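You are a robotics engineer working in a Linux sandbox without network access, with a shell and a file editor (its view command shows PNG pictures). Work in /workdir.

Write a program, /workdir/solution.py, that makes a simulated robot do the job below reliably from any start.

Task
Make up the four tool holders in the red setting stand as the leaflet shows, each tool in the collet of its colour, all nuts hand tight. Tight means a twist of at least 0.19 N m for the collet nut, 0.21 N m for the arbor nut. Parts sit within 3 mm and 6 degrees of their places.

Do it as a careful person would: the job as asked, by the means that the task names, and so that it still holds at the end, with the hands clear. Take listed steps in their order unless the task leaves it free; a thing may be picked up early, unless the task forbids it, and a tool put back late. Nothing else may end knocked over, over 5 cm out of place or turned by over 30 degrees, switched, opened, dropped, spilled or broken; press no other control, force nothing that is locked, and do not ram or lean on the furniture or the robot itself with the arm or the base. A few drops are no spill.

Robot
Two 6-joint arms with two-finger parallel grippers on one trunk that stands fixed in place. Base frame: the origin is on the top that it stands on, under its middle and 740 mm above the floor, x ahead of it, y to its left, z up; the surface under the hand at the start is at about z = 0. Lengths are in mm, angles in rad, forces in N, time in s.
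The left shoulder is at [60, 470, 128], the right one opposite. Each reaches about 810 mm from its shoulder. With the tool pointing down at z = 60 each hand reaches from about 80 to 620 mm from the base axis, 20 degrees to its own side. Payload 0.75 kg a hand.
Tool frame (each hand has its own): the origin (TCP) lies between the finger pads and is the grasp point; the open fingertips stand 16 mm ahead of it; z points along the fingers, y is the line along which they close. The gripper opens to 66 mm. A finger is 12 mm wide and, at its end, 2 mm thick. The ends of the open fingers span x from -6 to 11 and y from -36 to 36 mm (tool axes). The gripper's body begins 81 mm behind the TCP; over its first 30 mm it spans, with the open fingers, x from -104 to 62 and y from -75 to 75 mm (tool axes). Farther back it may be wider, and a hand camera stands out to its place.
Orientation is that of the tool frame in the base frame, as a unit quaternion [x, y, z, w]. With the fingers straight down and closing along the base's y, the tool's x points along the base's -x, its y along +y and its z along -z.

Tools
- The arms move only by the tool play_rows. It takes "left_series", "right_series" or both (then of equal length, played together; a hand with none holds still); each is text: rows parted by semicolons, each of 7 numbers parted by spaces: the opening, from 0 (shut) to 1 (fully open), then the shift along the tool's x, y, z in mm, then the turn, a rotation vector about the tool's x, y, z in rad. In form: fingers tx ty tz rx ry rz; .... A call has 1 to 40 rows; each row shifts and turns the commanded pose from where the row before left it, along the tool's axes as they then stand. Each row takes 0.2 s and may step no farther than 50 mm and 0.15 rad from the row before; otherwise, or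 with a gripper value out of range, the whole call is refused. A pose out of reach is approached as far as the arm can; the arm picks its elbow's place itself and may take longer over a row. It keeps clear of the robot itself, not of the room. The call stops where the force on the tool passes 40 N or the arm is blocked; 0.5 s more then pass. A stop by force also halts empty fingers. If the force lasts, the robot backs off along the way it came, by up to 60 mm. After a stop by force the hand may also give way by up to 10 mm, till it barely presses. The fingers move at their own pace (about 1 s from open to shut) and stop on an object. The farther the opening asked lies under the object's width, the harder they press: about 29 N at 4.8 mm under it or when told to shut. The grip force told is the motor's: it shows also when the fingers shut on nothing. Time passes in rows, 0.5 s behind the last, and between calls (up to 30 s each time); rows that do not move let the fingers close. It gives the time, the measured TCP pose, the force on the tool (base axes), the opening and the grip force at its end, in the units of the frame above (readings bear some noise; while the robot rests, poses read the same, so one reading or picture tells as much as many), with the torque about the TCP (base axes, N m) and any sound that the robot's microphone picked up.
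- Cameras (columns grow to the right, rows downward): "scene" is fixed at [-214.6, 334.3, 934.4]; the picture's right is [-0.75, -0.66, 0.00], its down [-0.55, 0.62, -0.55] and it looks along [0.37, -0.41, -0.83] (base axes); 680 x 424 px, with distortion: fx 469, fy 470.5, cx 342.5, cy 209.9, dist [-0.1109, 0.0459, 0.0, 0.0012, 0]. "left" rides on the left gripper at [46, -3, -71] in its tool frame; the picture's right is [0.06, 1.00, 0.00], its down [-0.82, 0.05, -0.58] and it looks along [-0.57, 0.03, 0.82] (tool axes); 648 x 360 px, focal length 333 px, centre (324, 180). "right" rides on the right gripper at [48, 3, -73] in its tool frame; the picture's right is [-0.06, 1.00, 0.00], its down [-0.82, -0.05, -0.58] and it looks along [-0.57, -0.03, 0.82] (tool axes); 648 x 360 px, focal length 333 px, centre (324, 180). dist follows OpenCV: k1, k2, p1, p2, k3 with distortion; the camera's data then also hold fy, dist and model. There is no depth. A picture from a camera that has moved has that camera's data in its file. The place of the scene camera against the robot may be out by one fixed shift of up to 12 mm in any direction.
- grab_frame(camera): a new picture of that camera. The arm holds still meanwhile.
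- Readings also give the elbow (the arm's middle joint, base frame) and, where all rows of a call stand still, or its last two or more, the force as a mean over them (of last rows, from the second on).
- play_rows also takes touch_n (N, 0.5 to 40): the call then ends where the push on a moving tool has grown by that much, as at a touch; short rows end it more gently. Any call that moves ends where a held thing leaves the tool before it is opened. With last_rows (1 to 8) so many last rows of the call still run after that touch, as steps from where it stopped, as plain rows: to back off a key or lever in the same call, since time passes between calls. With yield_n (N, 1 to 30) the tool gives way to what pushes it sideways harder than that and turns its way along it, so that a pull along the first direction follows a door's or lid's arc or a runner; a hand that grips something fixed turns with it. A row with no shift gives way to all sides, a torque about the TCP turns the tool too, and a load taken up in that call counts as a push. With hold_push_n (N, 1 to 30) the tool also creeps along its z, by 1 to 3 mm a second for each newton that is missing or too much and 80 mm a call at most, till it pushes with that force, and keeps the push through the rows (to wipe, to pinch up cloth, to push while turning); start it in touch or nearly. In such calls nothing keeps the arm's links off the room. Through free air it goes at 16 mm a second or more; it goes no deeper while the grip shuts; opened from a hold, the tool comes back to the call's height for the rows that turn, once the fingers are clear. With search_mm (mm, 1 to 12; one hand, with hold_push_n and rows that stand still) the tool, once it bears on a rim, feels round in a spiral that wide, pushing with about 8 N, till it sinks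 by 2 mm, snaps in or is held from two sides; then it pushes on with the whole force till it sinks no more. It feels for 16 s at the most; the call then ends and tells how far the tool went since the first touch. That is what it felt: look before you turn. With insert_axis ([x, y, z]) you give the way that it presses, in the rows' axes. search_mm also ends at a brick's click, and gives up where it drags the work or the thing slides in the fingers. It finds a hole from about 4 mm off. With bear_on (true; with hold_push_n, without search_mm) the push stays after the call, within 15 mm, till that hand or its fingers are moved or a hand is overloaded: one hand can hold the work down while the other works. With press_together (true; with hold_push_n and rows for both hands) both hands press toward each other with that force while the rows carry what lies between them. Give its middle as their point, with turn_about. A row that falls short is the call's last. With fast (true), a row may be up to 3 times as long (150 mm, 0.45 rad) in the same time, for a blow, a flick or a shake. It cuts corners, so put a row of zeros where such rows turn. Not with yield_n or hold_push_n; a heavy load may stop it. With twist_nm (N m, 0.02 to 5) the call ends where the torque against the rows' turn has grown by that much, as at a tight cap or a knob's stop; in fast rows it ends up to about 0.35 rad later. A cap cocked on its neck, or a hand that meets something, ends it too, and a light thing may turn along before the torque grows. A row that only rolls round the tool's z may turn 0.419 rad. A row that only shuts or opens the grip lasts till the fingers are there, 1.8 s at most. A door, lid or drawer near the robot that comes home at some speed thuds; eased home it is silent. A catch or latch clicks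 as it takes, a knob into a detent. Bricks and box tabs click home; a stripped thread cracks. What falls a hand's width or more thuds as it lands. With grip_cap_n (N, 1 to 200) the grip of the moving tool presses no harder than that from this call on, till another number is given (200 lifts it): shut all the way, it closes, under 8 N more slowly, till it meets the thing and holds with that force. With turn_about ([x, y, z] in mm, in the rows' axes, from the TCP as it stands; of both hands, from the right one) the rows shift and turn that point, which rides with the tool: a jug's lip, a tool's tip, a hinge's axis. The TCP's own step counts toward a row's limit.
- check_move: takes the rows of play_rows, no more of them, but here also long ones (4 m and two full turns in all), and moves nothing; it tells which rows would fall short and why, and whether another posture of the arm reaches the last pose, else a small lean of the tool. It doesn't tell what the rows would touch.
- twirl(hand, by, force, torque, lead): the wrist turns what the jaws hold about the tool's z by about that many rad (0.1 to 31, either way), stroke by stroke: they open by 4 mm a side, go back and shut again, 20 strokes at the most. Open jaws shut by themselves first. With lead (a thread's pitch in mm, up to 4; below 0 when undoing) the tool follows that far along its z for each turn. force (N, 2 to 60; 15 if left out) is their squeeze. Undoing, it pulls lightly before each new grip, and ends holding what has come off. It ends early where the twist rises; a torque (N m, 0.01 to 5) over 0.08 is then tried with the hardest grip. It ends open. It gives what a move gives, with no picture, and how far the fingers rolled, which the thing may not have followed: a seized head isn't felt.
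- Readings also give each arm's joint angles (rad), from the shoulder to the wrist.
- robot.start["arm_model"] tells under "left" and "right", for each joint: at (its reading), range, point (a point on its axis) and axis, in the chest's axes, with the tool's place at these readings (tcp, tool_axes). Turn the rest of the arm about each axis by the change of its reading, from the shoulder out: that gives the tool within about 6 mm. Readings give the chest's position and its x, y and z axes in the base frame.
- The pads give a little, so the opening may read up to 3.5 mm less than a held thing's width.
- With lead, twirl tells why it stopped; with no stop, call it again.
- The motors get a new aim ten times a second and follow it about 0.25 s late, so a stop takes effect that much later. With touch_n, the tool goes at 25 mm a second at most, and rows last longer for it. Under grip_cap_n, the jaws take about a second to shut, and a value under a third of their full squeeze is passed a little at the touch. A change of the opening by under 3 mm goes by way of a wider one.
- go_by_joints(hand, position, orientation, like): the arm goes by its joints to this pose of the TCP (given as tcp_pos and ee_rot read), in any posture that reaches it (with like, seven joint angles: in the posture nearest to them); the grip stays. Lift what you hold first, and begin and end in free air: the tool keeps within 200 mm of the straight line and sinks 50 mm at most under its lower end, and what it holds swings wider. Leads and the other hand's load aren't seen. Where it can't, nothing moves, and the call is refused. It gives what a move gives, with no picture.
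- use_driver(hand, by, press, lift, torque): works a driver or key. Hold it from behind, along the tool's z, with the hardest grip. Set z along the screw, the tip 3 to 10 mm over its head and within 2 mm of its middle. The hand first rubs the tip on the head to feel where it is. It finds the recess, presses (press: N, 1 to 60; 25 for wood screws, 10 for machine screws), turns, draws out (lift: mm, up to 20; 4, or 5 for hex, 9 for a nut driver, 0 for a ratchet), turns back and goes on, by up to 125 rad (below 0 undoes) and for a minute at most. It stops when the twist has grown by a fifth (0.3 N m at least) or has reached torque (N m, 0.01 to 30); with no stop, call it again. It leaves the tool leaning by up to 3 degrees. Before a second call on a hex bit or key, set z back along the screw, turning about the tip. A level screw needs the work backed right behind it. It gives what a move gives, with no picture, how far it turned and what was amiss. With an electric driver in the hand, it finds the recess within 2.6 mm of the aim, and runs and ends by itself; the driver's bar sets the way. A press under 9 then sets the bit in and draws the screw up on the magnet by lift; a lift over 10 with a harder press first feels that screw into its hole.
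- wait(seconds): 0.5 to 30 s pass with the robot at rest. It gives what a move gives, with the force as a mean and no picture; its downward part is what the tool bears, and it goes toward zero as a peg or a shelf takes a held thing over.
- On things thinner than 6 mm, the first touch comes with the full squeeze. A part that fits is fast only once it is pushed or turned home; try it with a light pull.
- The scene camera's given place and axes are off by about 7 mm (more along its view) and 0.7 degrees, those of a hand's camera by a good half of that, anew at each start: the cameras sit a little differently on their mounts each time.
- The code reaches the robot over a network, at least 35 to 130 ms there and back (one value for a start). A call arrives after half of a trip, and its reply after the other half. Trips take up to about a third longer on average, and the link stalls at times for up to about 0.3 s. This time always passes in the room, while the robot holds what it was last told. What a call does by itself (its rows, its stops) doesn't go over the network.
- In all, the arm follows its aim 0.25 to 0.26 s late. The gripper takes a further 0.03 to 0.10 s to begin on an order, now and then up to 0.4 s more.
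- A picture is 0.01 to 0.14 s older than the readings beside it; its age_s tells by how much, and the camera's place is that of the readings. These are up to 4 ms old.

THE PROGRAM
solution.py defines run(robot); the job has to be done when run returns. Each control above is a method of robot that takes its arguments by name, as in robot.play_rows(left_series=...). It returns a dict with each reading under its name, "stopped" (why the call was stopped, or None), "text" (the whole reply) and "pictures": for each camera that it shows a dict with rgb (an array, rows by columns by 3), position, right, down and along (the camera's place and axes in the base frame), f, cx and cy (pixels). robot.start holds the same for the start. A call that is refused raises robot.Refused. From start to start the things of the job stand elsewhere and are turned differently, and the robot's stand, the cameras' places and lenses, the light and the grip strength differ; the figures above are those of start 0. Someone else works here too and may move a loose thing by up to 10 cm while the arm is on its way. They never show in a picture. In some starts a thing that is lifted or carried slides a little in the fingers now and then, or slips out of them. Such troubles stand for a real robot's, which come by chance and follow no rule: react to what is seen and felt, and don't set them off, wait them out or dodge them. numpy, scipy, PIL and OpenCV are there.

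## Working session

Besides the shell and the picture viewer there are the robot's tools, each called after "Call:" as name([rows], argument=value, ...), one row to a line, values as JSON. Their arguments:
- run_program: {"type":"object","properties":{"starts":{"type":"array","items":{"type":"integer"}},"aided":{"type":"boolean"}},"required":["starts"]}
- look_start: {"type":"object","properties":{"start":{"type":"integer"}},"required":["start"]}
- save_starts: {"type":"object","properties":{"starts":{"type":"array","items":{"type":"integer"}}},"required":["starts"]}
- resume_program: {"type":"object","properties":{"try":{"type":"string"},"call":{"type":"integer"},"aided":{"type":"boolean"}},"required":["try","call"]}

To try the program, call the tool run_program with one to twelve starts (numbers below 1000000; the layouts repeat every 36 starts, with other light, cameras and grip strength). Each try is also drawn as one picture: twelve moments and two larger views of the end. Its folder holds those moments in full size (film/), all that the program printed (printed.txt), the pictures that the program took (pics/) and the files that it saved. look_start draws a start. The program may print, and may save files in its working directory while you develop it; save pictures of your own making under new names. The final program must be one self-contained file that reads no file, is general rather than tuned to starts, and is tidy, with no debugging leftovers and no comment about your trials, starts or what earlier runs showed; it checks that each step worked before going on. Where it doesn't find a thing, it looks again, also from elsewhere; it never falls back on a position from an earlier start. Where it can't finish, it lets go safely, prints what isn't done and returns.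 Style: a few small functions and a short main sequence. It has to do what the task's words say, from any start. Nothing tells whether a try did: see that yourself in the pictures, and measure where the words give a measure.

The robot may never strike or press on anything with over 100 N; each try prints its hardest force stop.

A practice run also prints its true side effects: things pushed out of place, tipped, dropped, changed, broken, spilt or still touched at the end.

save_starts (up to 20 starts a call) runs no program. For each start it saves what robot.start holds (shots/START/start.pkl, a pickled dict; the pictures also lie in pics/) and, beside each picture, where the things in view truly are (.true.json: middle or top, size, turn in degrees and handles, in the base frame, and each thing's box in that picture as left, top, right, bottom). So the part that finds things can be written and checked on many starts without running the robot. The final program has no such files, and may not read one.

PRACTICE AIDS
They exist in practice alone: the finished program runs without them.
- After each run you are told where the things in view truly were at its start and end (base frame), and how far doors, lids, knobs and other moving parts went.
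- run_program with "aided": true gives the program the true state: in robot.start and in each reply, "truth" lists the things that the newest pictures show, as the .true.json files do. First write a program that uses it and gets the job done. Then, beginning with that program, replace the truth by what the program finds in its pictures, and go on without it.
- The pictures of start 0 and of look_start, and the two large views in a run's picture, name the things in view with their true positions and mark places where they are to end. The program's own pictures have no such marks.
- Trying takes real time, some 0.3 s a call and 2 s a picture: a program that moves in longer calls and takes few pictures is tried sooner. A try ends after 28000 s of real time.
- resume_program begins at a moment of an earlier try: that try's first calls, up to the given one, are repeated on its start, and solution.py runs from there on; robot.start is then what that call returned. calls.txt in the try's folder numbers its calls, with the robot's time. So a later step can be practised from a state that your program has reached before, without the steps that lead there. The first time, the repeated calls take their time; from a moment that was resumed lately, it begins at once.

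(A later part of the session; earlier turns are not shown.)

```bash
cd /workdir && cat src/c_vision.py src/f_cell.py
```

```text
# ---------------------------------------------------------------- pictures

WIDTH, HEIGHT = 648, 360
# Outline of a finger as its camera sees it: tool x, y beyond half the opening, z.
FINGER_OUTLINE = np.array([[18.5, 27.8, -40], [8.2, 0.3, 16], [-1.5, -0.3, 16], [-21.2, 4.4, -50]])


# Plans of the table have rows along x and columns along y.
PLAN_CORNER, PLAN_SHAPE, PLAN_CELL = np.array([-120.0, -860.0]), (440, 820), 2.0


def plan_cells(points):
    index = np.clip(np.round((points[..., :2] - PLAN_CORNER) / PLAN_CELL), 0, np.array(PLAN_SHAPE) - 1).astype(int)
    return index[..., 0], index[..., 1]


def plan_points(marked, height):
    """The marked cells of a plan as points on a level."""
    cells = np.argwhere(marked)
    return np.c_[cells * PLAN_CELL + PLAN_CORNER, np.full(len(cells), height)]


def likeness(hsv, material):
    """How well colours fit materials (by number), from 0 to 1."""
    hue, tolerance, pale, rich, dim, bright = np.moveaxis(LOOKS[material], -1, 0)
    h, s, v = np.moveaxis(hsv, -1, 0)
    margin = np.minimum((tolerance - np.abs((h - hue + 180) % 360 - 180)) / 8, np.minimum(s - pale, rich - s) / 0.2)
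    return np.clip(0.5 + np.minimum(margin, np.minimum(v - dim, bright - v) / 0.2), 0, 1)


def sample(image, pixels):
    """Values of a picture between its pixels; these come as a table of rows and columns."""
    return cv2.remap(image, pixels.astype(np.float32), None, cv2.INTER_LINEAR, borderMode=cv2.BORDER_REPLICATE)


class View:
    """A hand camera's picture. Its pose follows the arm's calibration."""

    def __init__(self, arm, rgb, reading, gap):
        self.arm, self.rgb, self.reading, self.gap = arm, rgb, reading, gap
        self.update()

    def update(self):
        self.tool = self.arm.tool_at(self.reading + self.arm.offsets)
        self.pose = self.tool @ self.arm.mount
        self.eye = place(self.pose)
        self.free = self.arm.lens.between_fingers(self.arm.mount, self.gap)

    def project(self, points):
        return self.arm.lens.project((points - self.eye) @ self.pose[:3, :3])

    def rays(self, pixels):
        return self.arm.lens.rays(pixels) @ self.pose[:3, :3].T

    def on_level(self, pixels, height):
        rays = self.rays(pixels)
        return self.eye + rays * ((height - self.eye[Z]) / np.minimum(rays[..., 2:], -0.01))

    def shows(self, pixels):
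        return lookup(self.free, pixels)

    def hsv(self, colours):
        return cv2.cvtColor((colours / self.arm.lens.grey).astype(np.float32), cv2.COLOR_RGB2HSV)

    def mask(self, material):
        return likeness(self.hsv(self.rgb), NAMES.index(material))

    def plan(self, image, height):
        """A picture of this view, laid onto a level; zero where it is not seen or too far off."""
        lens = self.arm.lens
        level = np.array([[0, PLAN_CELL, PLAN_CORNER[X]], [PLAN_CELL, 0, PLAN_CORNER[Y]], [0, 0, height], [0, 0, 1]])
        onto = np.array([[lens.focal, 0, lens.centre[0]], [0, lens.focal, lens.centre[1]], [0, 0, 1]]) @ inverse(self.pose)[:3] @ level
        plan = cv2.warpPerspective(image.astype(np.float32), onto, PLAN_SHAPE[::-1], flags=cv2.INTER_LINEAR | cv2.WARP_INVERSE_MAP)
        rows, columns = np.ogrid[:PLAN_SHAPE[0], :PLAN_SHAPE[1]]
        below = (self.eye[:2] - PLAN_CORNER) / PLAN_CELL
        near = (rows - below[X]) ** 2 + (columns - below[Y]) ** 2 < (1.6 * (self.eye[Z] - height) / PLAN_CELL) ** 2
        return plan * (near & (onto[2, 0] * columns + onto[2, 1] * rows + onto[2, 2] > 0))


def lookup(mask, pixels):
    """A picture mask at pixels; those outside take the values of its border."""
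    column, row = np.moveaxis(np.clip(np.round(pixels), 0, [WIDTH - 1, HEIGHT - 1]).astype(int), -1, 0)
    return mask[row, column]


class Lens:
    def __init__(self, picture):
        self.focal = picture["f"]
        self.centre = np.array([picture["cx"], picture["cy"]]) - 0.5
        self.grey = np.full(3, 170.0)

    def project(self, points):
        depth = points[..., 2:]
        return np.where(depth > 5, points[..., :2] / np.maximum(depth, 5) * self.focal + self.centre, -1e4)

    def rays(self, pixels):
        flat = (pixels - self.centre) / self.focal
        return unit(np.concatenate([flat, np.ones_like(flat[..., :1])], -1))

    def finger_corners(self, mount, gap, side):
        return self.project(carried(inverse(mount), (FINGER_OUTLINE + [0, gap / 2, 0]) * [1, side, 1]))

    def between_fingers(self, mount, gap):
        """The part of the picture that the fingers leave free."""
        free = np.zeros((HEIGHT, WIDTH), np.uint8)
        free[3:-3, 3:-3] = 1
        for side in (-1, 1):
            outer, upper, lower, inner = self.finger_corners(mount, gap, side)
            wedge = np.array([upper + 900 * unit(outer - upper), upper, lower, lower + 900 * unit(inner - lower)], np.int32)
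            cv2.fillPoly(free, [wedge], 0)
            cv2.polylines(free, [wedge], True, 0, 9)
        return free.astype(bool)

    def balance(self, views):
        """Takes the table's grey as the measure of colour and brightness."""
        colours = np.vstack([view.rgb[::4, ::4][view.free[::4, ::4]] for view in views]).astype(float)
        plain = colours[(np.ptp(colours, axis=1) < 0.25 * colours.max(1)) & (colours.max(1) > 70)]
        self.grey = np.median(plain, axis=0)


def visible_edges(view, things, others):
    """Edge points of the things in a view, their directions across the edge and the materials on either side."""
    points, tangents, stretches, owners = [], [], [], []
    for number, thing in enumerate(things):
        eye = carried(inverse(thing.pose), view.eye[None])[0]
        p, t, s = thing.solid.edges(eye, 4 * length(thing.centre - view.eye) / view.arm.lens.focal)
        points.append(carried(thing.pose, p))
        tangents.append(t @ thing.pose[:3, :3].T)
        stretches.append(s)
        owners.append(np.full(len(p), number))
    points, tangents, stretches, owners = map(np.concatenate, (points, tangents, stretches, owners))
    pixels = view.project(points)
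    across = unit(view.project(points + 0.1 * tangents) - pixels)[:, ::-1] * [1, -1]
    shown = view.shows(pixels)
    points, stretches, owners, pixels, across = (a[shown] for a in (points, stretches, owners, pixels, across))
    beside = pixels + np.array([-2.2, -0.3, 0.3, 2.2])[:, None, None] * across
    _, which, stretch, material = (a.reshape(4, -1) for a in first_hits(things + others, view.eye, view.rays(beside).reshape(-1, 3)))
    face = which * 100 + stretch
    borders = ((which[1:3] == owners) & (stretch[1:3, :, None] == stretches).any(2)).any(0) & (face[1] != face[2])
    outline = (which[1] != which[2]) | (material[1] != material[2])
    wide = (face[0] == face[1]) & (face[2] == face[3])
    keep = borders & (wide | outline & (material[0] == material[1]) & (material[2] == material[3]))
    return points[keep], across[keep], material[[0, 3]].T[keep]


def find_edges(view, pixels, across, materials, window):
    """Seeks the picture's edge across each expected one: how far off it lies (pixels) and how sure it is (0 to 1)."""
    steps = np.arange(-window - 2.5, window + 2.6, 0.5)
    line = pixels[:, None] + steps[:, None] * across[:, None]
    along = across[:, None, ::-1] * [1, -1]
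    colours = sum(sample(view.rgb, line + k * along).astype(np.float32) for k in (-1, 0, 1)) / 3
    slope = length(colours[:, 2:] - colours[:, :-2]) / view.arm.lens.grey.mean()
    before, peak, after = slope[:, 2:-4], slope[:, 3:-3], slope[:, 4:-2]
    hsv = view.hsv(colours)
    first, second = likeness(hsv, materials[:, :1]), likeness(hsv, materials[:, 1:])
    distinct = (materials > NAMES.index("steel")) & (materials[:, :1] != materials[:, 1:])
    sure = peak ** 2 / (peak ** 2 + 0.08 ** 2) * (peak >= before) * (peak >= after) * view.shows(line[:, 4:-4])
    sure *= first[:, :-8] * second[:, 8:] * (1 - 0.7 * distinct[:, :1] * first[:, 8:]) * (1 - 0.7 * distinct[:, 1:] * second[:, :-8])
    best = np.arange(len(pixels)), (sure * peak ** 0.3 * np.exp(-0.5 * (steps[4:-4] / window) ** 2)).argmax(1)
    fine = 0.25 * (after - before)[best] / np.maximum(2 * peak - before - after, 1e-6)[best]
    return steps[4:-4][best[1]] + np.clip(fine, -0.25, 0.25), sure[best]


def edge_equations(view, pose, points, across):
    """Pixel positions of points fixed to a pose, and how these move across their edges with the pose's twist."""
    seen = carried(inverse(view.pose) @ pose, points)
    pixels = view.arm.lens.project(seen)
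    pull = np.c_[across, -(across * seen[:, :2]).sum(1) / seen[:, 2]] * view.arm.lens.focal / seen[:, 2:]
    pull = pull @ view.pose[:3, :3].T @ pose[:3, :3]
    return pixels, np.c_[np.cross(points, pull), pull]


def fit_edges(views, things, others, pose, doubt, windows):
    """Moves things, as one body with the given pose, onto their edges in the views.

    The doubt is the covariance of the pose's twist. Returns the new pose, the information that the pictures give
    on it and the share of the expected edges that was found.
    """
    guess, prior = pose, np.linalg.inv(doubt)
    information, share = np.zeros((6, 6)), 0.0
    for window in windows:
        moved = [thing.at(pose @ inverse(guess) @ thing.pose) for thing in things]
        found = []
        for view in views:
            points, across, materials = visible_edges(view, moved, others)
            if len(points):
                pixels = view.project(points)
                off, sure = find_edges(view, pixels, across, materials, window)
                found.append((view, carried(inverse(pose), points), across, pixels + off[:, None] * across, sure))
        if sum(len(entry[1]) for entry in found) < 10:
            return guess, np.zeros((6, 6)), 0.0
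        for step in range(4):
            misses, slopes = [], []
            for view, points, across, goal, _ in found:
                pixels, slope = edge_equations(view, pose, points, across)
                misses.append(((goal - pixels) * across).sum(1))
                slopes.append(slope)
            miss, slope, sure = np.concatenate(misses), np.vstack(slopes), np.concatenate([entry[4] for entry in found])
            scale = max(0.5, window / (1 + 1.5 * step))
            weight = sure / (1 + (miss / scale) ** 2) ** 2 / (1 + scale) ** 2
            information = slope.T @ (slope * weight[:, None])
            pull = slope.T @ (weight * miss) - prior @ to_twist(inverse(guess) @ pose)
            pose = pose @ from_twist(np.linalg.solve(information + prior, pull))
        share = np.mean(sure * (np.abs(miss) < 1.2))
    return pose, information, share


def doubt_of(turn, move):
    """Covariance of a twist from the standard errors of its turn and its shift."""
    return np.diag(np.r_[np.broadcast_to(turn, 3), np.broadcast_to(move, 3)].astype(float) ** 2)


# ---------------------------------------------------------------- the work cell

PARKED = np.array([0.0, -0.55, 1.45, 0.0, 1.75, 0.0])
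TRUNK = disc(0, 0, 55, 900)


class Cell:
    """What is known of the table: the fixtures, the parts and the room that is not known to be free."""

    def __init__(self, robot):
        self.arms = [Arm(robot, "left"), Arm(robot, "right")]
        self.stations = {arm: view_stations(arm) for arm in self.arms}
        self.stand, self.board, self.sightings = None, None, []
        self.pots = [Thing("pot", POT, None) for _ in range(4)]
        self.rack_pots, self.sockets, self.slabs, self.things = [], [], [], []
        self.unknown = grid(span(-100, 800, 4), span(-800, 800, 4), [170])
        self.unknown[self.unknown[:, X] > 450, Z] = 290

    def set_stand(self, pose):
        self.stand = pose
        for number, pot in enumerate(self.pots):
            pot.pose = None if pose is None else pose @ shift([0, (1.5 - number) * POT_PITCH, 0])

    def around(self, without=()):
        """All solids whose place is known."""
        solids = self.pots + self.rack_pots + self.sockets + self.things
        return [thing for thing in solids if thing.pose is not None and thing not in without]

    def column(self, point, without=()):
        """The upright solids that stand over or under a point."""
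        return [thing for thing in self.around(without) if thing.axis[Z] > 0.95 and length((place(thing.pose) - point)[:2]) < 12]

    def missing(self, name):
        return KINDS[name].count - sum(thing.name == name for thing in self.things)

    def on_board(self, points):
        if self.board is None:
            return np.zeros(len(points), bool)
        return (np.abs(carried(inverse(self.board), points)[:, :2]) < BOARD_SIZE / 2).all(1)

    def heights(self, without=(), cautious=False, floor=-np.inf):
        points = [TRUNK, *self.slabs] + [disc(*place(arm.base)[:2], 100, 80) for arm in self.arms] + [self.unknown] * cautious
        return Heights(np.vstack(points + [thing.skin() for thing in self.around(without)]), floor)

    def move(self, arm, joints, pace=1.0):
        """Takes an arm to the joints, once the other one is parked."""
        for other in self.arms:
            if other is not arm and np.abs(other.joints - PARKED)[:3].max() > 0.25:
                travel(other, self.heights(cautious=True), np.r_[PARKED[:5], np.clip(other.joints[5], -1.5, 1.5)])
        travel(arm, self.heights(cautious=True), joints, pace)

    def look_from(self, arm, joints):
        self.move(arm, joints)
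        return arm.look()


def view_stations(arm):
    """A spread of joints at which the arm's camera looks down on the table."""
    rng = np.random.default_rng(1)
    count = 30000
    eye = rng.uniform([0, -150, 240], [560, 750, 480], (count, 3)) * [1, arm.sign, 1]
    along = unit(np.c_[rng.normal(0, 0.5, (count, 2)), -np.ones(count)])
    joints = arm.solve(pointing(eye, along) @ spin(Z, rng.uniform(-np.pi, np.pi, count)) @ inverse(arm.mount))
    return joints[(np.abs(joints[:, 3]) < 1.3) & (np.abs(joints[:, 0]) < 1.7)][:2500]


def coverage(arm, joints, points, border=25):
    """For each of the joints, which points the camera would show, and from how far."""
    seen = carried(inverse(arm.tool_at(joints) @ arm.mount), points)
    free = cv2.erode(arm.lens.between_fingers(arm.mount, arm.gap).astype(np.uint8), np.ones((border, border), np.uint8))
    return lookup(free, arm.lens.project(seen)) > 0, length(seen)


def free_stations(cell, arm):
    stations = cell.stations[arm]
    return stations[arm_clearance(arm, cell.heights(cautious=True), stations, OPEN) >= 25]


def effort(arm, joints):
    """Rough time that the arm needs to get to the joints."""
    return (np.abs(joints - arm.joints) * [2, 1.5, 1.5, 1.4, 1.4, 1.4]).max(-1)


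# ---------------------------------------------------------------- calibration on the stand

def guess_stand(view):
    """The pose of the stand that best explains the red in a view, and how well it does (0 to 1)."""
    red = view.mask("red")
    solid = np.minimum.reduce([cv2.blur(view.plan(red * view.free, height), (19, 19)) for height in (35, 55, 80)])
    options = grid(span(150, 450, 4), span(-350, 350, 4), np.radians(span(-24, 24, 3)))
    pots = options[:, None, :2] + POT_PITCH * np.arange(-1.5, 2)[:, None] * np.c_[-np.sin(options[:, 2]), np.cos(options[:, 2])][:, None]
    values = solid[plan_cells(pots)]
    score = (values.mean(1) + values.min(1)) / 2
    x, y, yaw = options[score.argmax()]
    return shift([x, y, 0]) @ spin(Z, yaw), score.max()


def aligned_to_red(view, stand, pots, most=70):
    """The stand's pose, swung about the camera till its outline covers the red in the picture."""
    expected = np.zeros((HEIGHT + 2 * most, WIDTH + 2 * most), np.float32)
    for pot in pots:
        cv2.fillConvexPoly(expected, cv2.convexHull((view.project(pot.skin()[::7]) + most).astype(np.int32)), 1)
    match = cv2.matchTemplate(expected, (2 * view.mask("red") - 1) * view.free, cv2.TM_CCORR)
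    down, right = (most - np.array(np.unravel_index(match.argmax(), match.shape))) / view.arm.lens.focal
    return view.pose @ spin(Y, right) @ spin(X, -down) @ inverse(view.pose) @ stand


def sight_stand(cell, view, guess):
    """Measures the stand from the camera and, if that worked, corrects the calibration with it."""
    pots = [pot.at(guess @ inverse(cell.stand) @ pot.pose) for pot in cell.pots]
    start = aligned_to_red(view, guess, pots)
    pots = [pot.at(start @ inverse(guess) @ pot.pose) for pot in pots]
    pose, information, share = fit_edges([view], pots, [], start, doubt_of(0.08, 25), (14, 9, 6, 4, 2.5, 2))
    if share < 0.45:
        return False
    cell.sightings.append((view.arm, view.reading, inverse(view.pose) @ pose, np.linalg.inv(information + 1e-4 * np.eye(6))))
    adjust_calibration(cell)
    return True


def adjust_calibration(cell):
    """Fits both arms' errors and the stand's place to all sightings."""
    usual = np.tile(np.r_[[0.035] * 6, [0.007] * 3, [6.0] * 3, [1.0] * 3], 2)
    groups = []
    for arm in cell.arms:
        own = [sighting[1:] for sighting in cell.sightings if sighting[0] is arm]
        if own:
            readings, seen, doubts = map(np.array, zip(*own))
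            ahead = arm.tool_at(readings + arm.offsets) @ arm.mount @ seen
            nudges = [to_twist(inverse(ahead) @ arm.tool_at(readings + arm.offsets + nudge) @ arm.mount @ seen) for nudge in 0.0007 * np.eye(6)]
            doubts = doubts + np.einsum("kni,knj->nij", nudges, nudges) + doubt_of(0.0005, 0.15)
            groups.append((arm, readings, inverse(seen), np.linalg.inv(np.linalg.cholesky(doubts))))

    def misfit(values):
        for number, arm in enumerate(cell.arms):
            arm.set_errors(values[15 * number:15 * number + 15])
        cell.set_stand(shift([*values[30:32], 0]) @ spin(Z, values[32]))
        misses = [values[:30] / usual]
        for arm, readings, unseen, whiten in groups:
            twists = to_twist(unseen @ inverse(arm.tool_at(readings + arm.offsets) @ arm.mount) @ cell.stand)
            miss = np.einsum("nij,nj->ni", whiten, twists)
            misses.append((miss / (1 + (miss ** 2).sum(1, keepdims=True) / 50) ** 0.35).ravel())
        return np.concatenate(misses)

    start = np.r_[cell.arms[0].errors, cell.arms[1].errors, place(cell.stand)[:2], np.arctan2(cell.stand[1, 0], cell.stand[0, 0])]
    misfit(least_squares(misfit, start, x_scale=np.r_[usual, 20, 20, 0.05], max_nfev=40, ftol=1e-5).x)


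def first_sight(cell, arm):
    """Finds the stand with an arm that is not calibrated yet."""
    stations, guess, known = free_stations(cell, arm), cell.stand, cell.stand
    for _ in range(10):
        if guess is None:
            wanted = grid([230, 300, 370], span(-330, 330, 30), [50])
        else:
            wanted = carried(guess, grid([-50, 50], span(-180, 180, 30), [15, 85]))
        shown, distance = coverage(arm, stations, wanted)
        steep = place(arm.tool_at(stations) @ arm.mount)[:, 2:] / distance
        best = np.argmax((shown * steep).mean(1) - distance.mean(1) / 1000 - effort(arm, stations) / 100)
        view = cell.look_from(arm, stations[best])
        stations = stations[length(stations - stations[best]) > 0.6]
        arm.lens.balance([view])
        guess, score = guess_stand(view)
        cell.set_stand(guess if known is None else known)
        if score > 0.45 and sight_stand(cell, view, guess):
            return view
        cell.set_stand(known)
        guess = guess if score > 0.3 and known is None else known
    raise Trouble("the %s camera does not find the stand" % arm.side)


def calibrate(cell, arm, count=9):
    """Looks at the stand from postures that differ as much as possible. Returns the views."""
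    views = [first_sight(cell, arm)]
    stations, tried = free_stations(cell, arm), [arm.joints]
    while len(views) < count:
        if len(tried) > 2 * count:
            raise Trouble("the %s arm cannot be calibrated" % arm.side)
        shown, distance = coverage(arm, stations, np.vstack([pot.skin()[::300] for pot in cell.pots]))
        novelty = np.min([length((stations - joints) * [2, 1.5, 1.5, 1, 1.2, 0.5]) for joints in tried], axis=0)
        worth = np.minimum(novelty, 0.5 * len(views) + 0.3) * np.minimum(shown.mean(1), 0.8) ** 2 / distance.mean(1)
        tried.append(stations[np.argmax(worth / (1 + effort(arm, stations) / 15))])
        view = cell.look_from(arm, tried[-1])
        if sight_stand(cell, view, cell.stand):
            views.append(view)
    arm.lens.balance(views)
    return views


# ---------------------------------------------------------------- survey

TABLE_MIDDLE, TABLE_REACH = np.array([340, -40]), np.array([380, 780])
TABLE_POINTS = grid(span(0, 700, 35), span(-780, 660, 35), [20])


def well_seen(arm, joints, points):
    """For each of the joints, which points the camera shows from near enough and from above."""
    shown, distance = coverage(arm, joints, points, 41)
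    height = place(arm.tool_at(joints) @ arm.mount)[:, 2:] - points[:, Z]
    return shown & (distance < 520) & (height > 0.62 * distance)


def sweep(cell, arm, points, worth, least):
    """Yields views of the points, the most rewarding first, while any promises more than the least worth."""
    stations = free_stations(cell, arm)[:700]
    seen = well_seen(arm, stations, points)
    while True:
        heights, gains = cell.heights(), seen @ worth / (1 + effort(arm, stations) / 12)
        best = np.argsort(-gains)[:25]
        clear = [seen[k] & ~heights.hides(place(arm.tool_at(stations[k]) @ arm.mount), points) for k in best]
        choice = np.argmax([gains[k] * (c @ worth) / (seen[k] @ worth + 1e-9) for k, c in zip(best, clear)])
        if clear[choice] @ worth < least:
            return
        worth[clear[choice]] *= 0.15
        seen[best[choice]] = False
        yield cell.look_from(arm, stations[best[choice]])
```

```bash
cd /workdir && cat src/h_parts.py src/i_plan.py
```

```text
# ---------------------------------------------------------------- finding the parts

def features(view, kind):
    """For each pixel: the direction of the edges near it (as a doubled angle) and how much it looks like the kind's mark."""
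    image = np.sqrt(cv2.GaussianBlur(view.rgb, (0, 0), 0.7) / view.arm.lens.grey).astype(np.float32)
    dx, dy = cv2.Sobel(image, -1, 1, 0, scale=1 / 8), cv2.Sobel(image, -1, 0, 1, scale=1 / 8)
    energy = (dx * dx + dy * dy).sum(2) + 0.03 ** 2
    stack = np.dstack([(dx * dx - dy * dy).sum(2) / energy, 2 * (dx * dy).sum(2) / energy, view.mask(kind.mark)])
    return cv2.GaussianBlur(stack.astype(np.float32), (0, 0), 1.2) * view.free[..., None]


def rough_match(view, image, kind, points, axes):
    """How well a view's features fit parts with their marks at the points and with these axes."""
    toward = unit(view.eye - points)
    aspect = np.round(np.arccos(np.clip((toward * axes).sum(1), -1, 1)) / np.pi * (len(kind.signs) - 1)).astype(int)
    side = unit(np.cross(axes, toward))
    frames = (np.stack([np.cross(side, axes), side, axes], 1) @ view.pose[:3, :3]).astype(np.float32)
    origins = ((points - view.eye) @ view.pose[:3, :3])[:, None].astype(np.float32)
    seen = np.concatenate([kind.edge_points[aspect], kind.face_points[aspect]], 1) @ frames + origins
    flat = seen[..., :2] / np.maximum(seen[..., 2:], 5)
    values = sample(image, flat * view.arm.lens.focal + view.arm.lens.centre.astype(np.float32))
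    tangents = kind.tangents[aspect] @ frames
    count = tangents.shape[1]
    u, v = np.moveaxis(tangents[..., :2] - flat[:, :count] * tangents[..., 2:], -1, 0)
    edges = (((v * v - u * u) * values[:, :count, 0] - 2 * u * v * values[:, :count, 1]) / (u * u + v * v + 0.01)).mean(1)
    return edges + 0.4 * (values[:, count:, 2] * kind.signs[aspect]).sum(1)


def attitudes(kind, unusual):
    """Ways in which a part may rest, as heights of its mark with the axes that go with them: the usual ones or the rest."""
    solid, level = kind.solid, np.array([(np.cos(a), np.sin(a), 0) for a in circle(45)])
    lying, standing = (solid.radius, level), (kind.mark_height - solid.bottom, UP[None])
    if kind.name in HOLDERS:
        leaning = [(height, unit(level + rise * UP)) for rise, height in ((-0.25, 25), (0.25, 25), (0, 34), (0.55, 45), (1.1, 65), (-0.6, 45))]
        return leaning + [(RACK_POT.top + 11, UP[None]), (solid.top - kind.mark_height, -UP[None])] if unusual else [lying]
    if kind.name in CUTTERS:
        return [lying] if unusual else [(kind.mark_height + TOOL_HOLES[0, Z] - BOARD_TOP, UP[None])]
    return [lying, (solid.top - kind.mark_height, -UP[None])] if unusual else [standing]


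def view_worth(view, heights, points):
    """How good a view is for each point: near, from above and unhidden."""
    offset = view.eye - points
    worth = np.minimum(offset[:, Z] / length(offset), 0.85) ** 2 / np.maximum(length(offset), 150) * (offset[:, Z] > 0.4 * length(offset))
    worth *= view.shows(view.project(points[:, None] + 14 * grid([-1, 1], [-1, 1], [0]))).all(1)
    worth[worth > 0] *= ~heights.hides(view.eye, points[worth > 0] + 12 * UP)
    return worth


def likely_points(cell, views, marks, height, spreading):
    """Points at a height over the table or the board near which the views show a mark."""
    points = []
    for support in (0, BOARD_TOP):
        mark, weight = consensus(views, marks, height + support)
        likely = cv2.dilate(mark * (weight > 0.01), np.ones((2 * int(spreading / PLAN_CELL) + 1,) * 2)) > 0.3
        likely[1::2], likely[:, 1::2] = False, False
        level = plan_points(likely, height + support)
        points.append(level[cell.on_board(level) == (support > 0)])
    return np.vstack(points)


def guesses(cell, views, kind, heights, unusual):
    """Yields poses that may be those of a kind's parts, the likeliest first."""
    images, options = [features(view, kind) for view in views], []
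    for height, axes in attitudes(kind, unusual):
        if kind.name in CUTTERS and not unusual:
            points = np.vstack([carried(socket.pose, grid(span(-6, 6, 2), span(-6, 6, 2), [kind.mark_height])) for socket in cell.sockets])
        else:
            points = likely_points(cell, views, [image[..., 2] for image in images], height, 0.7 * kind.solid.radius * (len(axes) == 1))
        points = points[(heights.top(points) < points[:, Z]) & (np.abs(points[:, :2] - TABLE_MIDDLE) < TABLE_REACH).all(1)]
        worth = np.array([view_worth(view, heights, points) for view in views])
        worth *= worth >= np.sort(worth, axis=0)[-min(4, len(views))]
        scores = np.zeros((len(points), len(axes)))
        for view, image, own in zip(views, images, worth / (worth.sum(0) + 1e-3)):
            shown = np.flatnonzero(own)
            for part in np.array_split(shown, len(shown) * len(axes) // 4000 + 1) if len(shown) else []:
                score = rough_match(view, image, kind, np.repeat(points[part], len(axes), 0), np.tile(axes, (len(part), 1)))
                scores[part] += own[part, None] * score.reshape(len(part), -1)
        options.append(np.c_[scores.max(1), points, axes[scores.argmax(1)]])
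    options = np.vstack(options)
    while np.any(options[:, 0] > 0.1):
        _, point, axis = np.split(options[options[:, 0].argmax()], [1, 4])
        yield pointing(point, axis) @ shift(-kind.mark_height * UP)
        options = options[(length(options[:, 1:4] - point) > 15) | (options[:, 4:] @ axis < 0.9)]


def colour_fit(views, thing, others):
    """How well the views show the thing's materials where they should be (0 to 1)."""
    fits, materials = [np.zeros(0)], [np.zeros(0)]
    for view in views:
        pixels = view.project(thing.skin()[::len(thing.solid.skin) // 700 + 1])
        pixels = pixels[view.shows(pixels)]
        _, which, _, material = first_hits([thing] + others, view.eye, view.rays(pixels))
        telling = (which == 0) & (material > NAMES.index("steel"))
        if telling.any():
            fits.append(likeness(view.hsv(sample(view.rgb, pixels[telling][None]))[0], material[telling]))
            materials.append(material[telling])
    fits, materials = np.concatenate(fits), np.concatenate(materials)
    share = 85 if thing.name in CUTTERS else 45
    return min([np.percentile(fits[materials == material], share) for material in np.unique(materials)], default=0.5)


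def fitted(views, thing, others, doubt, windows):
    """The thing moved onto its edges, and how well it then matches the views (0 to 1)."""
    middle = thing.pose @ shift(thing.solid.middle * UP)
    pose, _, share = fit_edges(views, [thing], others, middle, doubt, windows)
    thing = thing.at(pose @ shift(-thing.solid.middle * UP))
    return thing, share * min(1.0, colour_fit(views, thing, others) / 0.7)


def resting_doubt(thing):
    """How far off a first guess at a resting thing may be."""
    if abs(thing.axis[Z]) > 0.99:
        return doubt_of(0.01, [4, 4, 1])
    return doubt_of([0.1, 0.1, 0.01], [3, 4, 4])


def best_views(views, heights, thing, count=3):
    worth = np.array([view_worth(view, heights, thing.centre[None])[0] for view in views])
    return [views[k] for k in np.argsort(-worth)[:count] if worth[k] > 0]


def candidates(cell, views, kind, unusual):
    """What may be parts of a kind in the views, apart from the known things: pairs of thing and match."""
    heights, taken, found = cell.heights(), cell.around(), []
    for pose in guesses(cell, views, kind, heights, unusual):
        thing = Thing(kind.name, kind.solid, pose)
        if not overlap(thing, taken):
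            found.append(fitted(best_views(views, heights, thing), thing, taken, resting_doubt(thing), (5, 3.5, 2.5, 2)))
            taken += [found[-1][0]] if found[-1][1] > 0.5 else []
        if len(found) > (9 if kind.name in HOLDERS else kind.count + 2):
            break
    return found


def recognise(cell, views, names, unusual=False):
    """Adds the missing parts of these kinds that the views show to the known things."""
    found = [entry for name in names if cell.missing(name) for entry in candidates(cell, views, KINDS[name], unusual)]
    for thing, match in sorted(found, key=lambda entry: -entry[1]):
        if match > 0.33 and cell.missing(thing.name) and not overlap(thing, cell.around()):
            cell.things.append(thing)
        thing.match = match
    return found


def survey(cell, views):
    """Looks over the table and notes the fixtures and the parts on it."""
    heights = cell.heights()
    worth = (heights.top(TABLE_POINTS) < TABLE_POINTS[:, Z]).astype(float)
    for view in views:
        view.update()
        worth[well_seen(view.arm, (view.reading + view.arm.offsets)[None], TABLE_POINTS)[0] & ~heights.hides(view.eye, TABLE_POINTS)] *= 0.15
    for arm in cell.arms[::-1]:
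        views += sweep(cell, arm, TABLE_POINTS, worth, 14)
    note_fixtures(cell, views)
    recognise(cell, views, KINDS)


def note_fixtures(cell, views):
    leaflet, cell.board, rack = find_leaflet(views), find_board(views), find_rack(views)
    if leaflet is None or cell.board is None:
        raise Trouble("the leaflet or the board is not to be seen")
    cell.slabs = [leaflet, slab(cell.board, -BOARD_SIZE / 2, BOARD_SIZE / 2, BOARD_TOP), slab(cell.stand, (-54, -180), (39, 180), POT.bottom)]
    cell.sockets = [Thing("socket", SOCKET, cell.board @ shift(point)) for point in TOOL_HOLES]
    if rack is not None:
        cell.slabs.append(slab(rack, (-81, -81), (81, 81), RACK_POT.bottom))
        cell.rack_pots = [Thing("rack", RACK_POT, rack @ shift(point * RACK_PITCH)) for point in grid([-0.5, 0.5], [-0.5, 0.5], [0])]
    cell.unknown[:, Z] = 40


# ---------------------------------------------------------------- planning a move

class Grip:
    """A way to hold a part: at a height of its axis, with the tool tilted from that axis and drawn back by some depth."""

    def __init__(self, height, width, tilt, depth, cost):
        self.height, self.width, self.tilt, self.cost = height, width, tilt, cost
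        self.in_hand = shift([1.5, 0, depth]) @ spin(Y, np.pi + tilt) @ shift(-height * UP)


def grips(height, width, tilts, depths=(0,), cost=0.0):
    return [Grip(height, width, np.radians(side * tilt), depth, cost + min(tilt, 90) / 30 + depth / 4)
            for tilt in tilts for side in ((1, -1) if tilt else (1,)) for depth in depths]


SLIGHT, STEEP, ACROSS = (0, 12, 24), (40, 50, 60, 70, 80, 90), (60, 75, 90, 105, 120, 135)
HOLDER_GRIPS = (grips(10, 45, STEEP, (0, 8)) + grips(10, 45, (105, 120, 135), (0, 8))
                + grips(-16, 28, ACROSS, (0, 8), 4) + grips(-34, 23, ACROSS, (0, 8), 8))
COLLET_GRIPS = grips(31, 25, SLIGHT + (36, 48)) + grips(26, 25, (45, 60, 75), (8,), 2)
GRIPS = {
    "chuck": grips(41, 32, SLIGHT) + HOLDER_GRIPS + grips(36, 32, ACROSS, (0, 8), 4),
    "arbor": grips(54, 16, SLIGHT) + HOLDER_GRIPS + grips(48, 16, ACROSS, (0, 8), 8),
    "yellow collet": COLLET_GRIPS, "blue collet": COLLET_GRIPS, "green collet": COLLET_GRIPS,
    "drill": grips(74, 8, SLIGHT + (36, 48, 60)) + grips(62, 8, (75, 90), (13.5,)),
    "reamer": grips(76, 10, SLIGHT + (36, 48, 60)) + grips(62, 10, (75, 90), (12.5,)),
    "end mill": grips(68, 12, SLIGHT + (36, 48, 60)) + grips(62, 12, (75, 90), (12,)),
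    "collet nut": grips(19, 42, SLIGHT),
    "spacer": grips(19, 30, SLIGHT),
    "brush": grips(19, 55, SLIGHT),
    "washer": grips(18.5, 36, SLIGHT),
    "arbor nut": grips(19, 30, SLIGHT),
}


class Place:
    """A pose at which a part is taken or let go, with what it goes into or onto there and the room around."""

    def __init__(self, cell, thing, pose, least_rise, final=False):
        self.pose, self.final = pose, final
        self.column = cell.column(place(pose), [thing]) if pose[Z, Z] > 0.95 else []
        self.mouth = max([other.top() - thing.at(pose).underside() for other in self.column], default=0.0)
        self.rise = max(least_rise, self.mouth + 10)
        self.heights = cell.heights([thing, *self.column], floor=1 + BOARD_TOP * cell.on_board(thing.at(pose).centre[None])[0])


class Stance:
    """How an arm stands to take or give a part: the tool there and above, the opening, and a cost for the risk."""

    def __init__(self, arm, grip, tool, hover, opening, cost):
        self.arm, self.grip, self.tool, self.hover, self.opening, self.cost = arm, grip, tool, hover, opening, cost


def hovers(arm, tools, rise):
    """Tool poses above the given ones, leaning a little where the arm's reach ends, and their joints."""
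    poses = shift(rise * UP) @ tools
    joints = arm.solve(poses, 0.07)
    outward = unit((place(tools[0]) - place(arm.base)) * [1, 1, 0])
    for lean in (0.1, 0.2):
        short = np.isnan(joints[:, 0])
        poses[short, :3, :3] = Rotation.from_rotvec(lean * np.cross(outward, UP)).as_matrix() @ tools[short, :3, :3]
        joints[short] = arm.solve(poses[short], 0.07)
    return poses, joints


def stance(arm, grip, where, in_hand=None, prefer=lambda joints: 0.1 * np.abs(joints[:, 5])):
    """The best way round a part's axis to hold it at a place, or None."""
    tools = where.pose @ spin(Z, circle(48)) @ inverse(grip.in_hand if in_hand is None else in_hand)
    joints = arm.solve(tools, 0.1)
    reached = ~np.isnan(joints[:, 0]) & (np.abs(tools[:, Z, Y]) < 0.45) & (tools[:, Z, Z] < 0.1)
    if not reached.any():
        return None
    tools, joints = tools[reached], joints[reached]
    above, above_joints = hovers(arm, tools, where.rise)
    cost = grip.cost + 6 * np.abs(tools[:, Z, Y]) + 0.3 * np.abs(joints[:, 3]) + prefer(joints) + 10 * length(above[:, :3, Z] - tools[:, :3, Z])
    cost += np.where(np.abs(above_joints - joints).max(1) < 0.8, 0, 99)
    cost += np.interp(where.heights.clearance(body_points(arm, joints)), [0, 2.5, 5, 10, 15, 25], [99, 9, 4, 1.5, 0.5, 0])
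    openings = np.minimum(grip.width + np.array([16, 7]), OPEN)
    kept = [where.heights.clearance(carried(tools, finger_points(opening))) for opening in openings]
    costs = cost + np.interp(kept, [-2.5, 0, 2.5, 5, 10], [99, 7, 3, 1, 0]) + [[0], [1.5]]
    wide, best = np.unravel_index(costs.argmin(), costs.shape)
    return Stance(arm, grip, tools[best], above[best], openings[wide], costs.min()) if costs.min() < 99 else None


def stances(where, ways):
    """The stances at a place for ways of holding, these being pairs of arm and grip."""
    return {way: found for way in ways if (found := stance(*way, where))}


def cheapest(first, second):
    """The cost and the way of holding that serve two places best."""
    return min([(first[way].cost + second[way].cost, way) for way in first if way in second], key=lambda entry: entry[0], default=(np.inf, None))


def table_spots(cell, thing, count):
    """Roomy spots on the table that lie well apart, those between the arms first."""
    spots = grid(span(120, 420, 10), span(-560, 560, 10), [0])
    heights = cell.heights([thing])
    room = cv2.distanceTransform((heights.layers[..., 0] < 1).astype(np.uint8), cv2.DIST_L2, 3)[heights.cells(spots)] * heights.CELL
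    needed = 70 if thing.name in HOLDERS + CUTTERS else thing.solid.radius + 22
    farthest = np.max([length(spots - place(arm.base)) for arm in cell.arms], axis=0)
    worth, chosen = np.where(room > 0.7 * needed, 6 * np.minimum(room, needed + 10) - farthest, -np.inf), []
    while len(chosen) < count and np.isfinite(worth.max()):
        chosen.append(spots[worth.argmax()])
        worth[length(spots - chosen[-1]) < needed] = -np.inf
    return chosen


def resting_poses(cell, thing):
    """Poses in which a part can wait for another grip or for the other arm."""
    if thing.name in CUTTERS:
        collets = [other for other in cell.things if other.fitted and other.name in COLLETS and other.solid.start[0, 0] > thing.solid.radius]
        return [other.pose for other in collets if not any(part.name in CUTTERS for part in cell.column(other.centre))]
    if thing.name not in HOLDERS:
        return [shift(spot) for spot in table_spots(cell, thing, 5)]
    poses = [pot.pose @ shift(LET_GO[thing.name] * UP) for pot in cell.pots if cell.column(pot.centre) == [pot]]
    for spot in table_spots(cell, thing, 4):
        lying = shift(spot + 22 * UP) @ spin(Z, circle(8)) @ spin(Y, np.pi / 2) @ shift(-thing.solid.middle * UP)
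        poses += list(lying)
    return poses


def plan_move(cell, thing, pot):
    """The next move of a part toward its pot: the cost of the whole way, the stance to take it, and where it goes."""
    ways = [(arm, grip) for arm in cell.arms for grip in GRIPS[thing.name]]
    goal = Place(cell, thing, pot.pose @ shift(LET_GO[thing.name] * UP), 25, final=True)
    takes = stances(Place(cell, thing, thing.pose, 55), ways)
    gives = stances(goal, [way for way in ways if fit_for_pot(thing, way[1])])
    cost, way = cheapest(takes, gives)
    best = cost, takes.get(way), goal
    if cost > 12:
        likely = [way for found in (takes, gives) for arm in cell.arms
                  for way in sorted([way for way in found if way[0] is arm], key=lambda way: found[way].cost)[:5]]
        for pose in resting_poses(cell, thing):
            rest = Place(cell, thing, pose, 45)
            if rest.column or rest.heights.clearance(thing.at(pose).skin()[None] + 2 * UP)[0] >= 10:
                there = stances(rest, dict.fromkeys(likely))
                cost, way = cheapest(takes, {way: there[way] for way in there if fit_for_pot(thing, way[1]) or not rest.column})
                cost += cheapest(there, gives)[0] + 3
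                best = min(best, (cost, takes.get(way), rest), key=lambda plan: plan[0])
    return best


def fit_for_pot(thing, grip):
    """Whether a grip leaves free the end of the part that goes in first."""
    return grip.height > 0 and (grip.tilt == 0 or thing.name not in NUTS)
```

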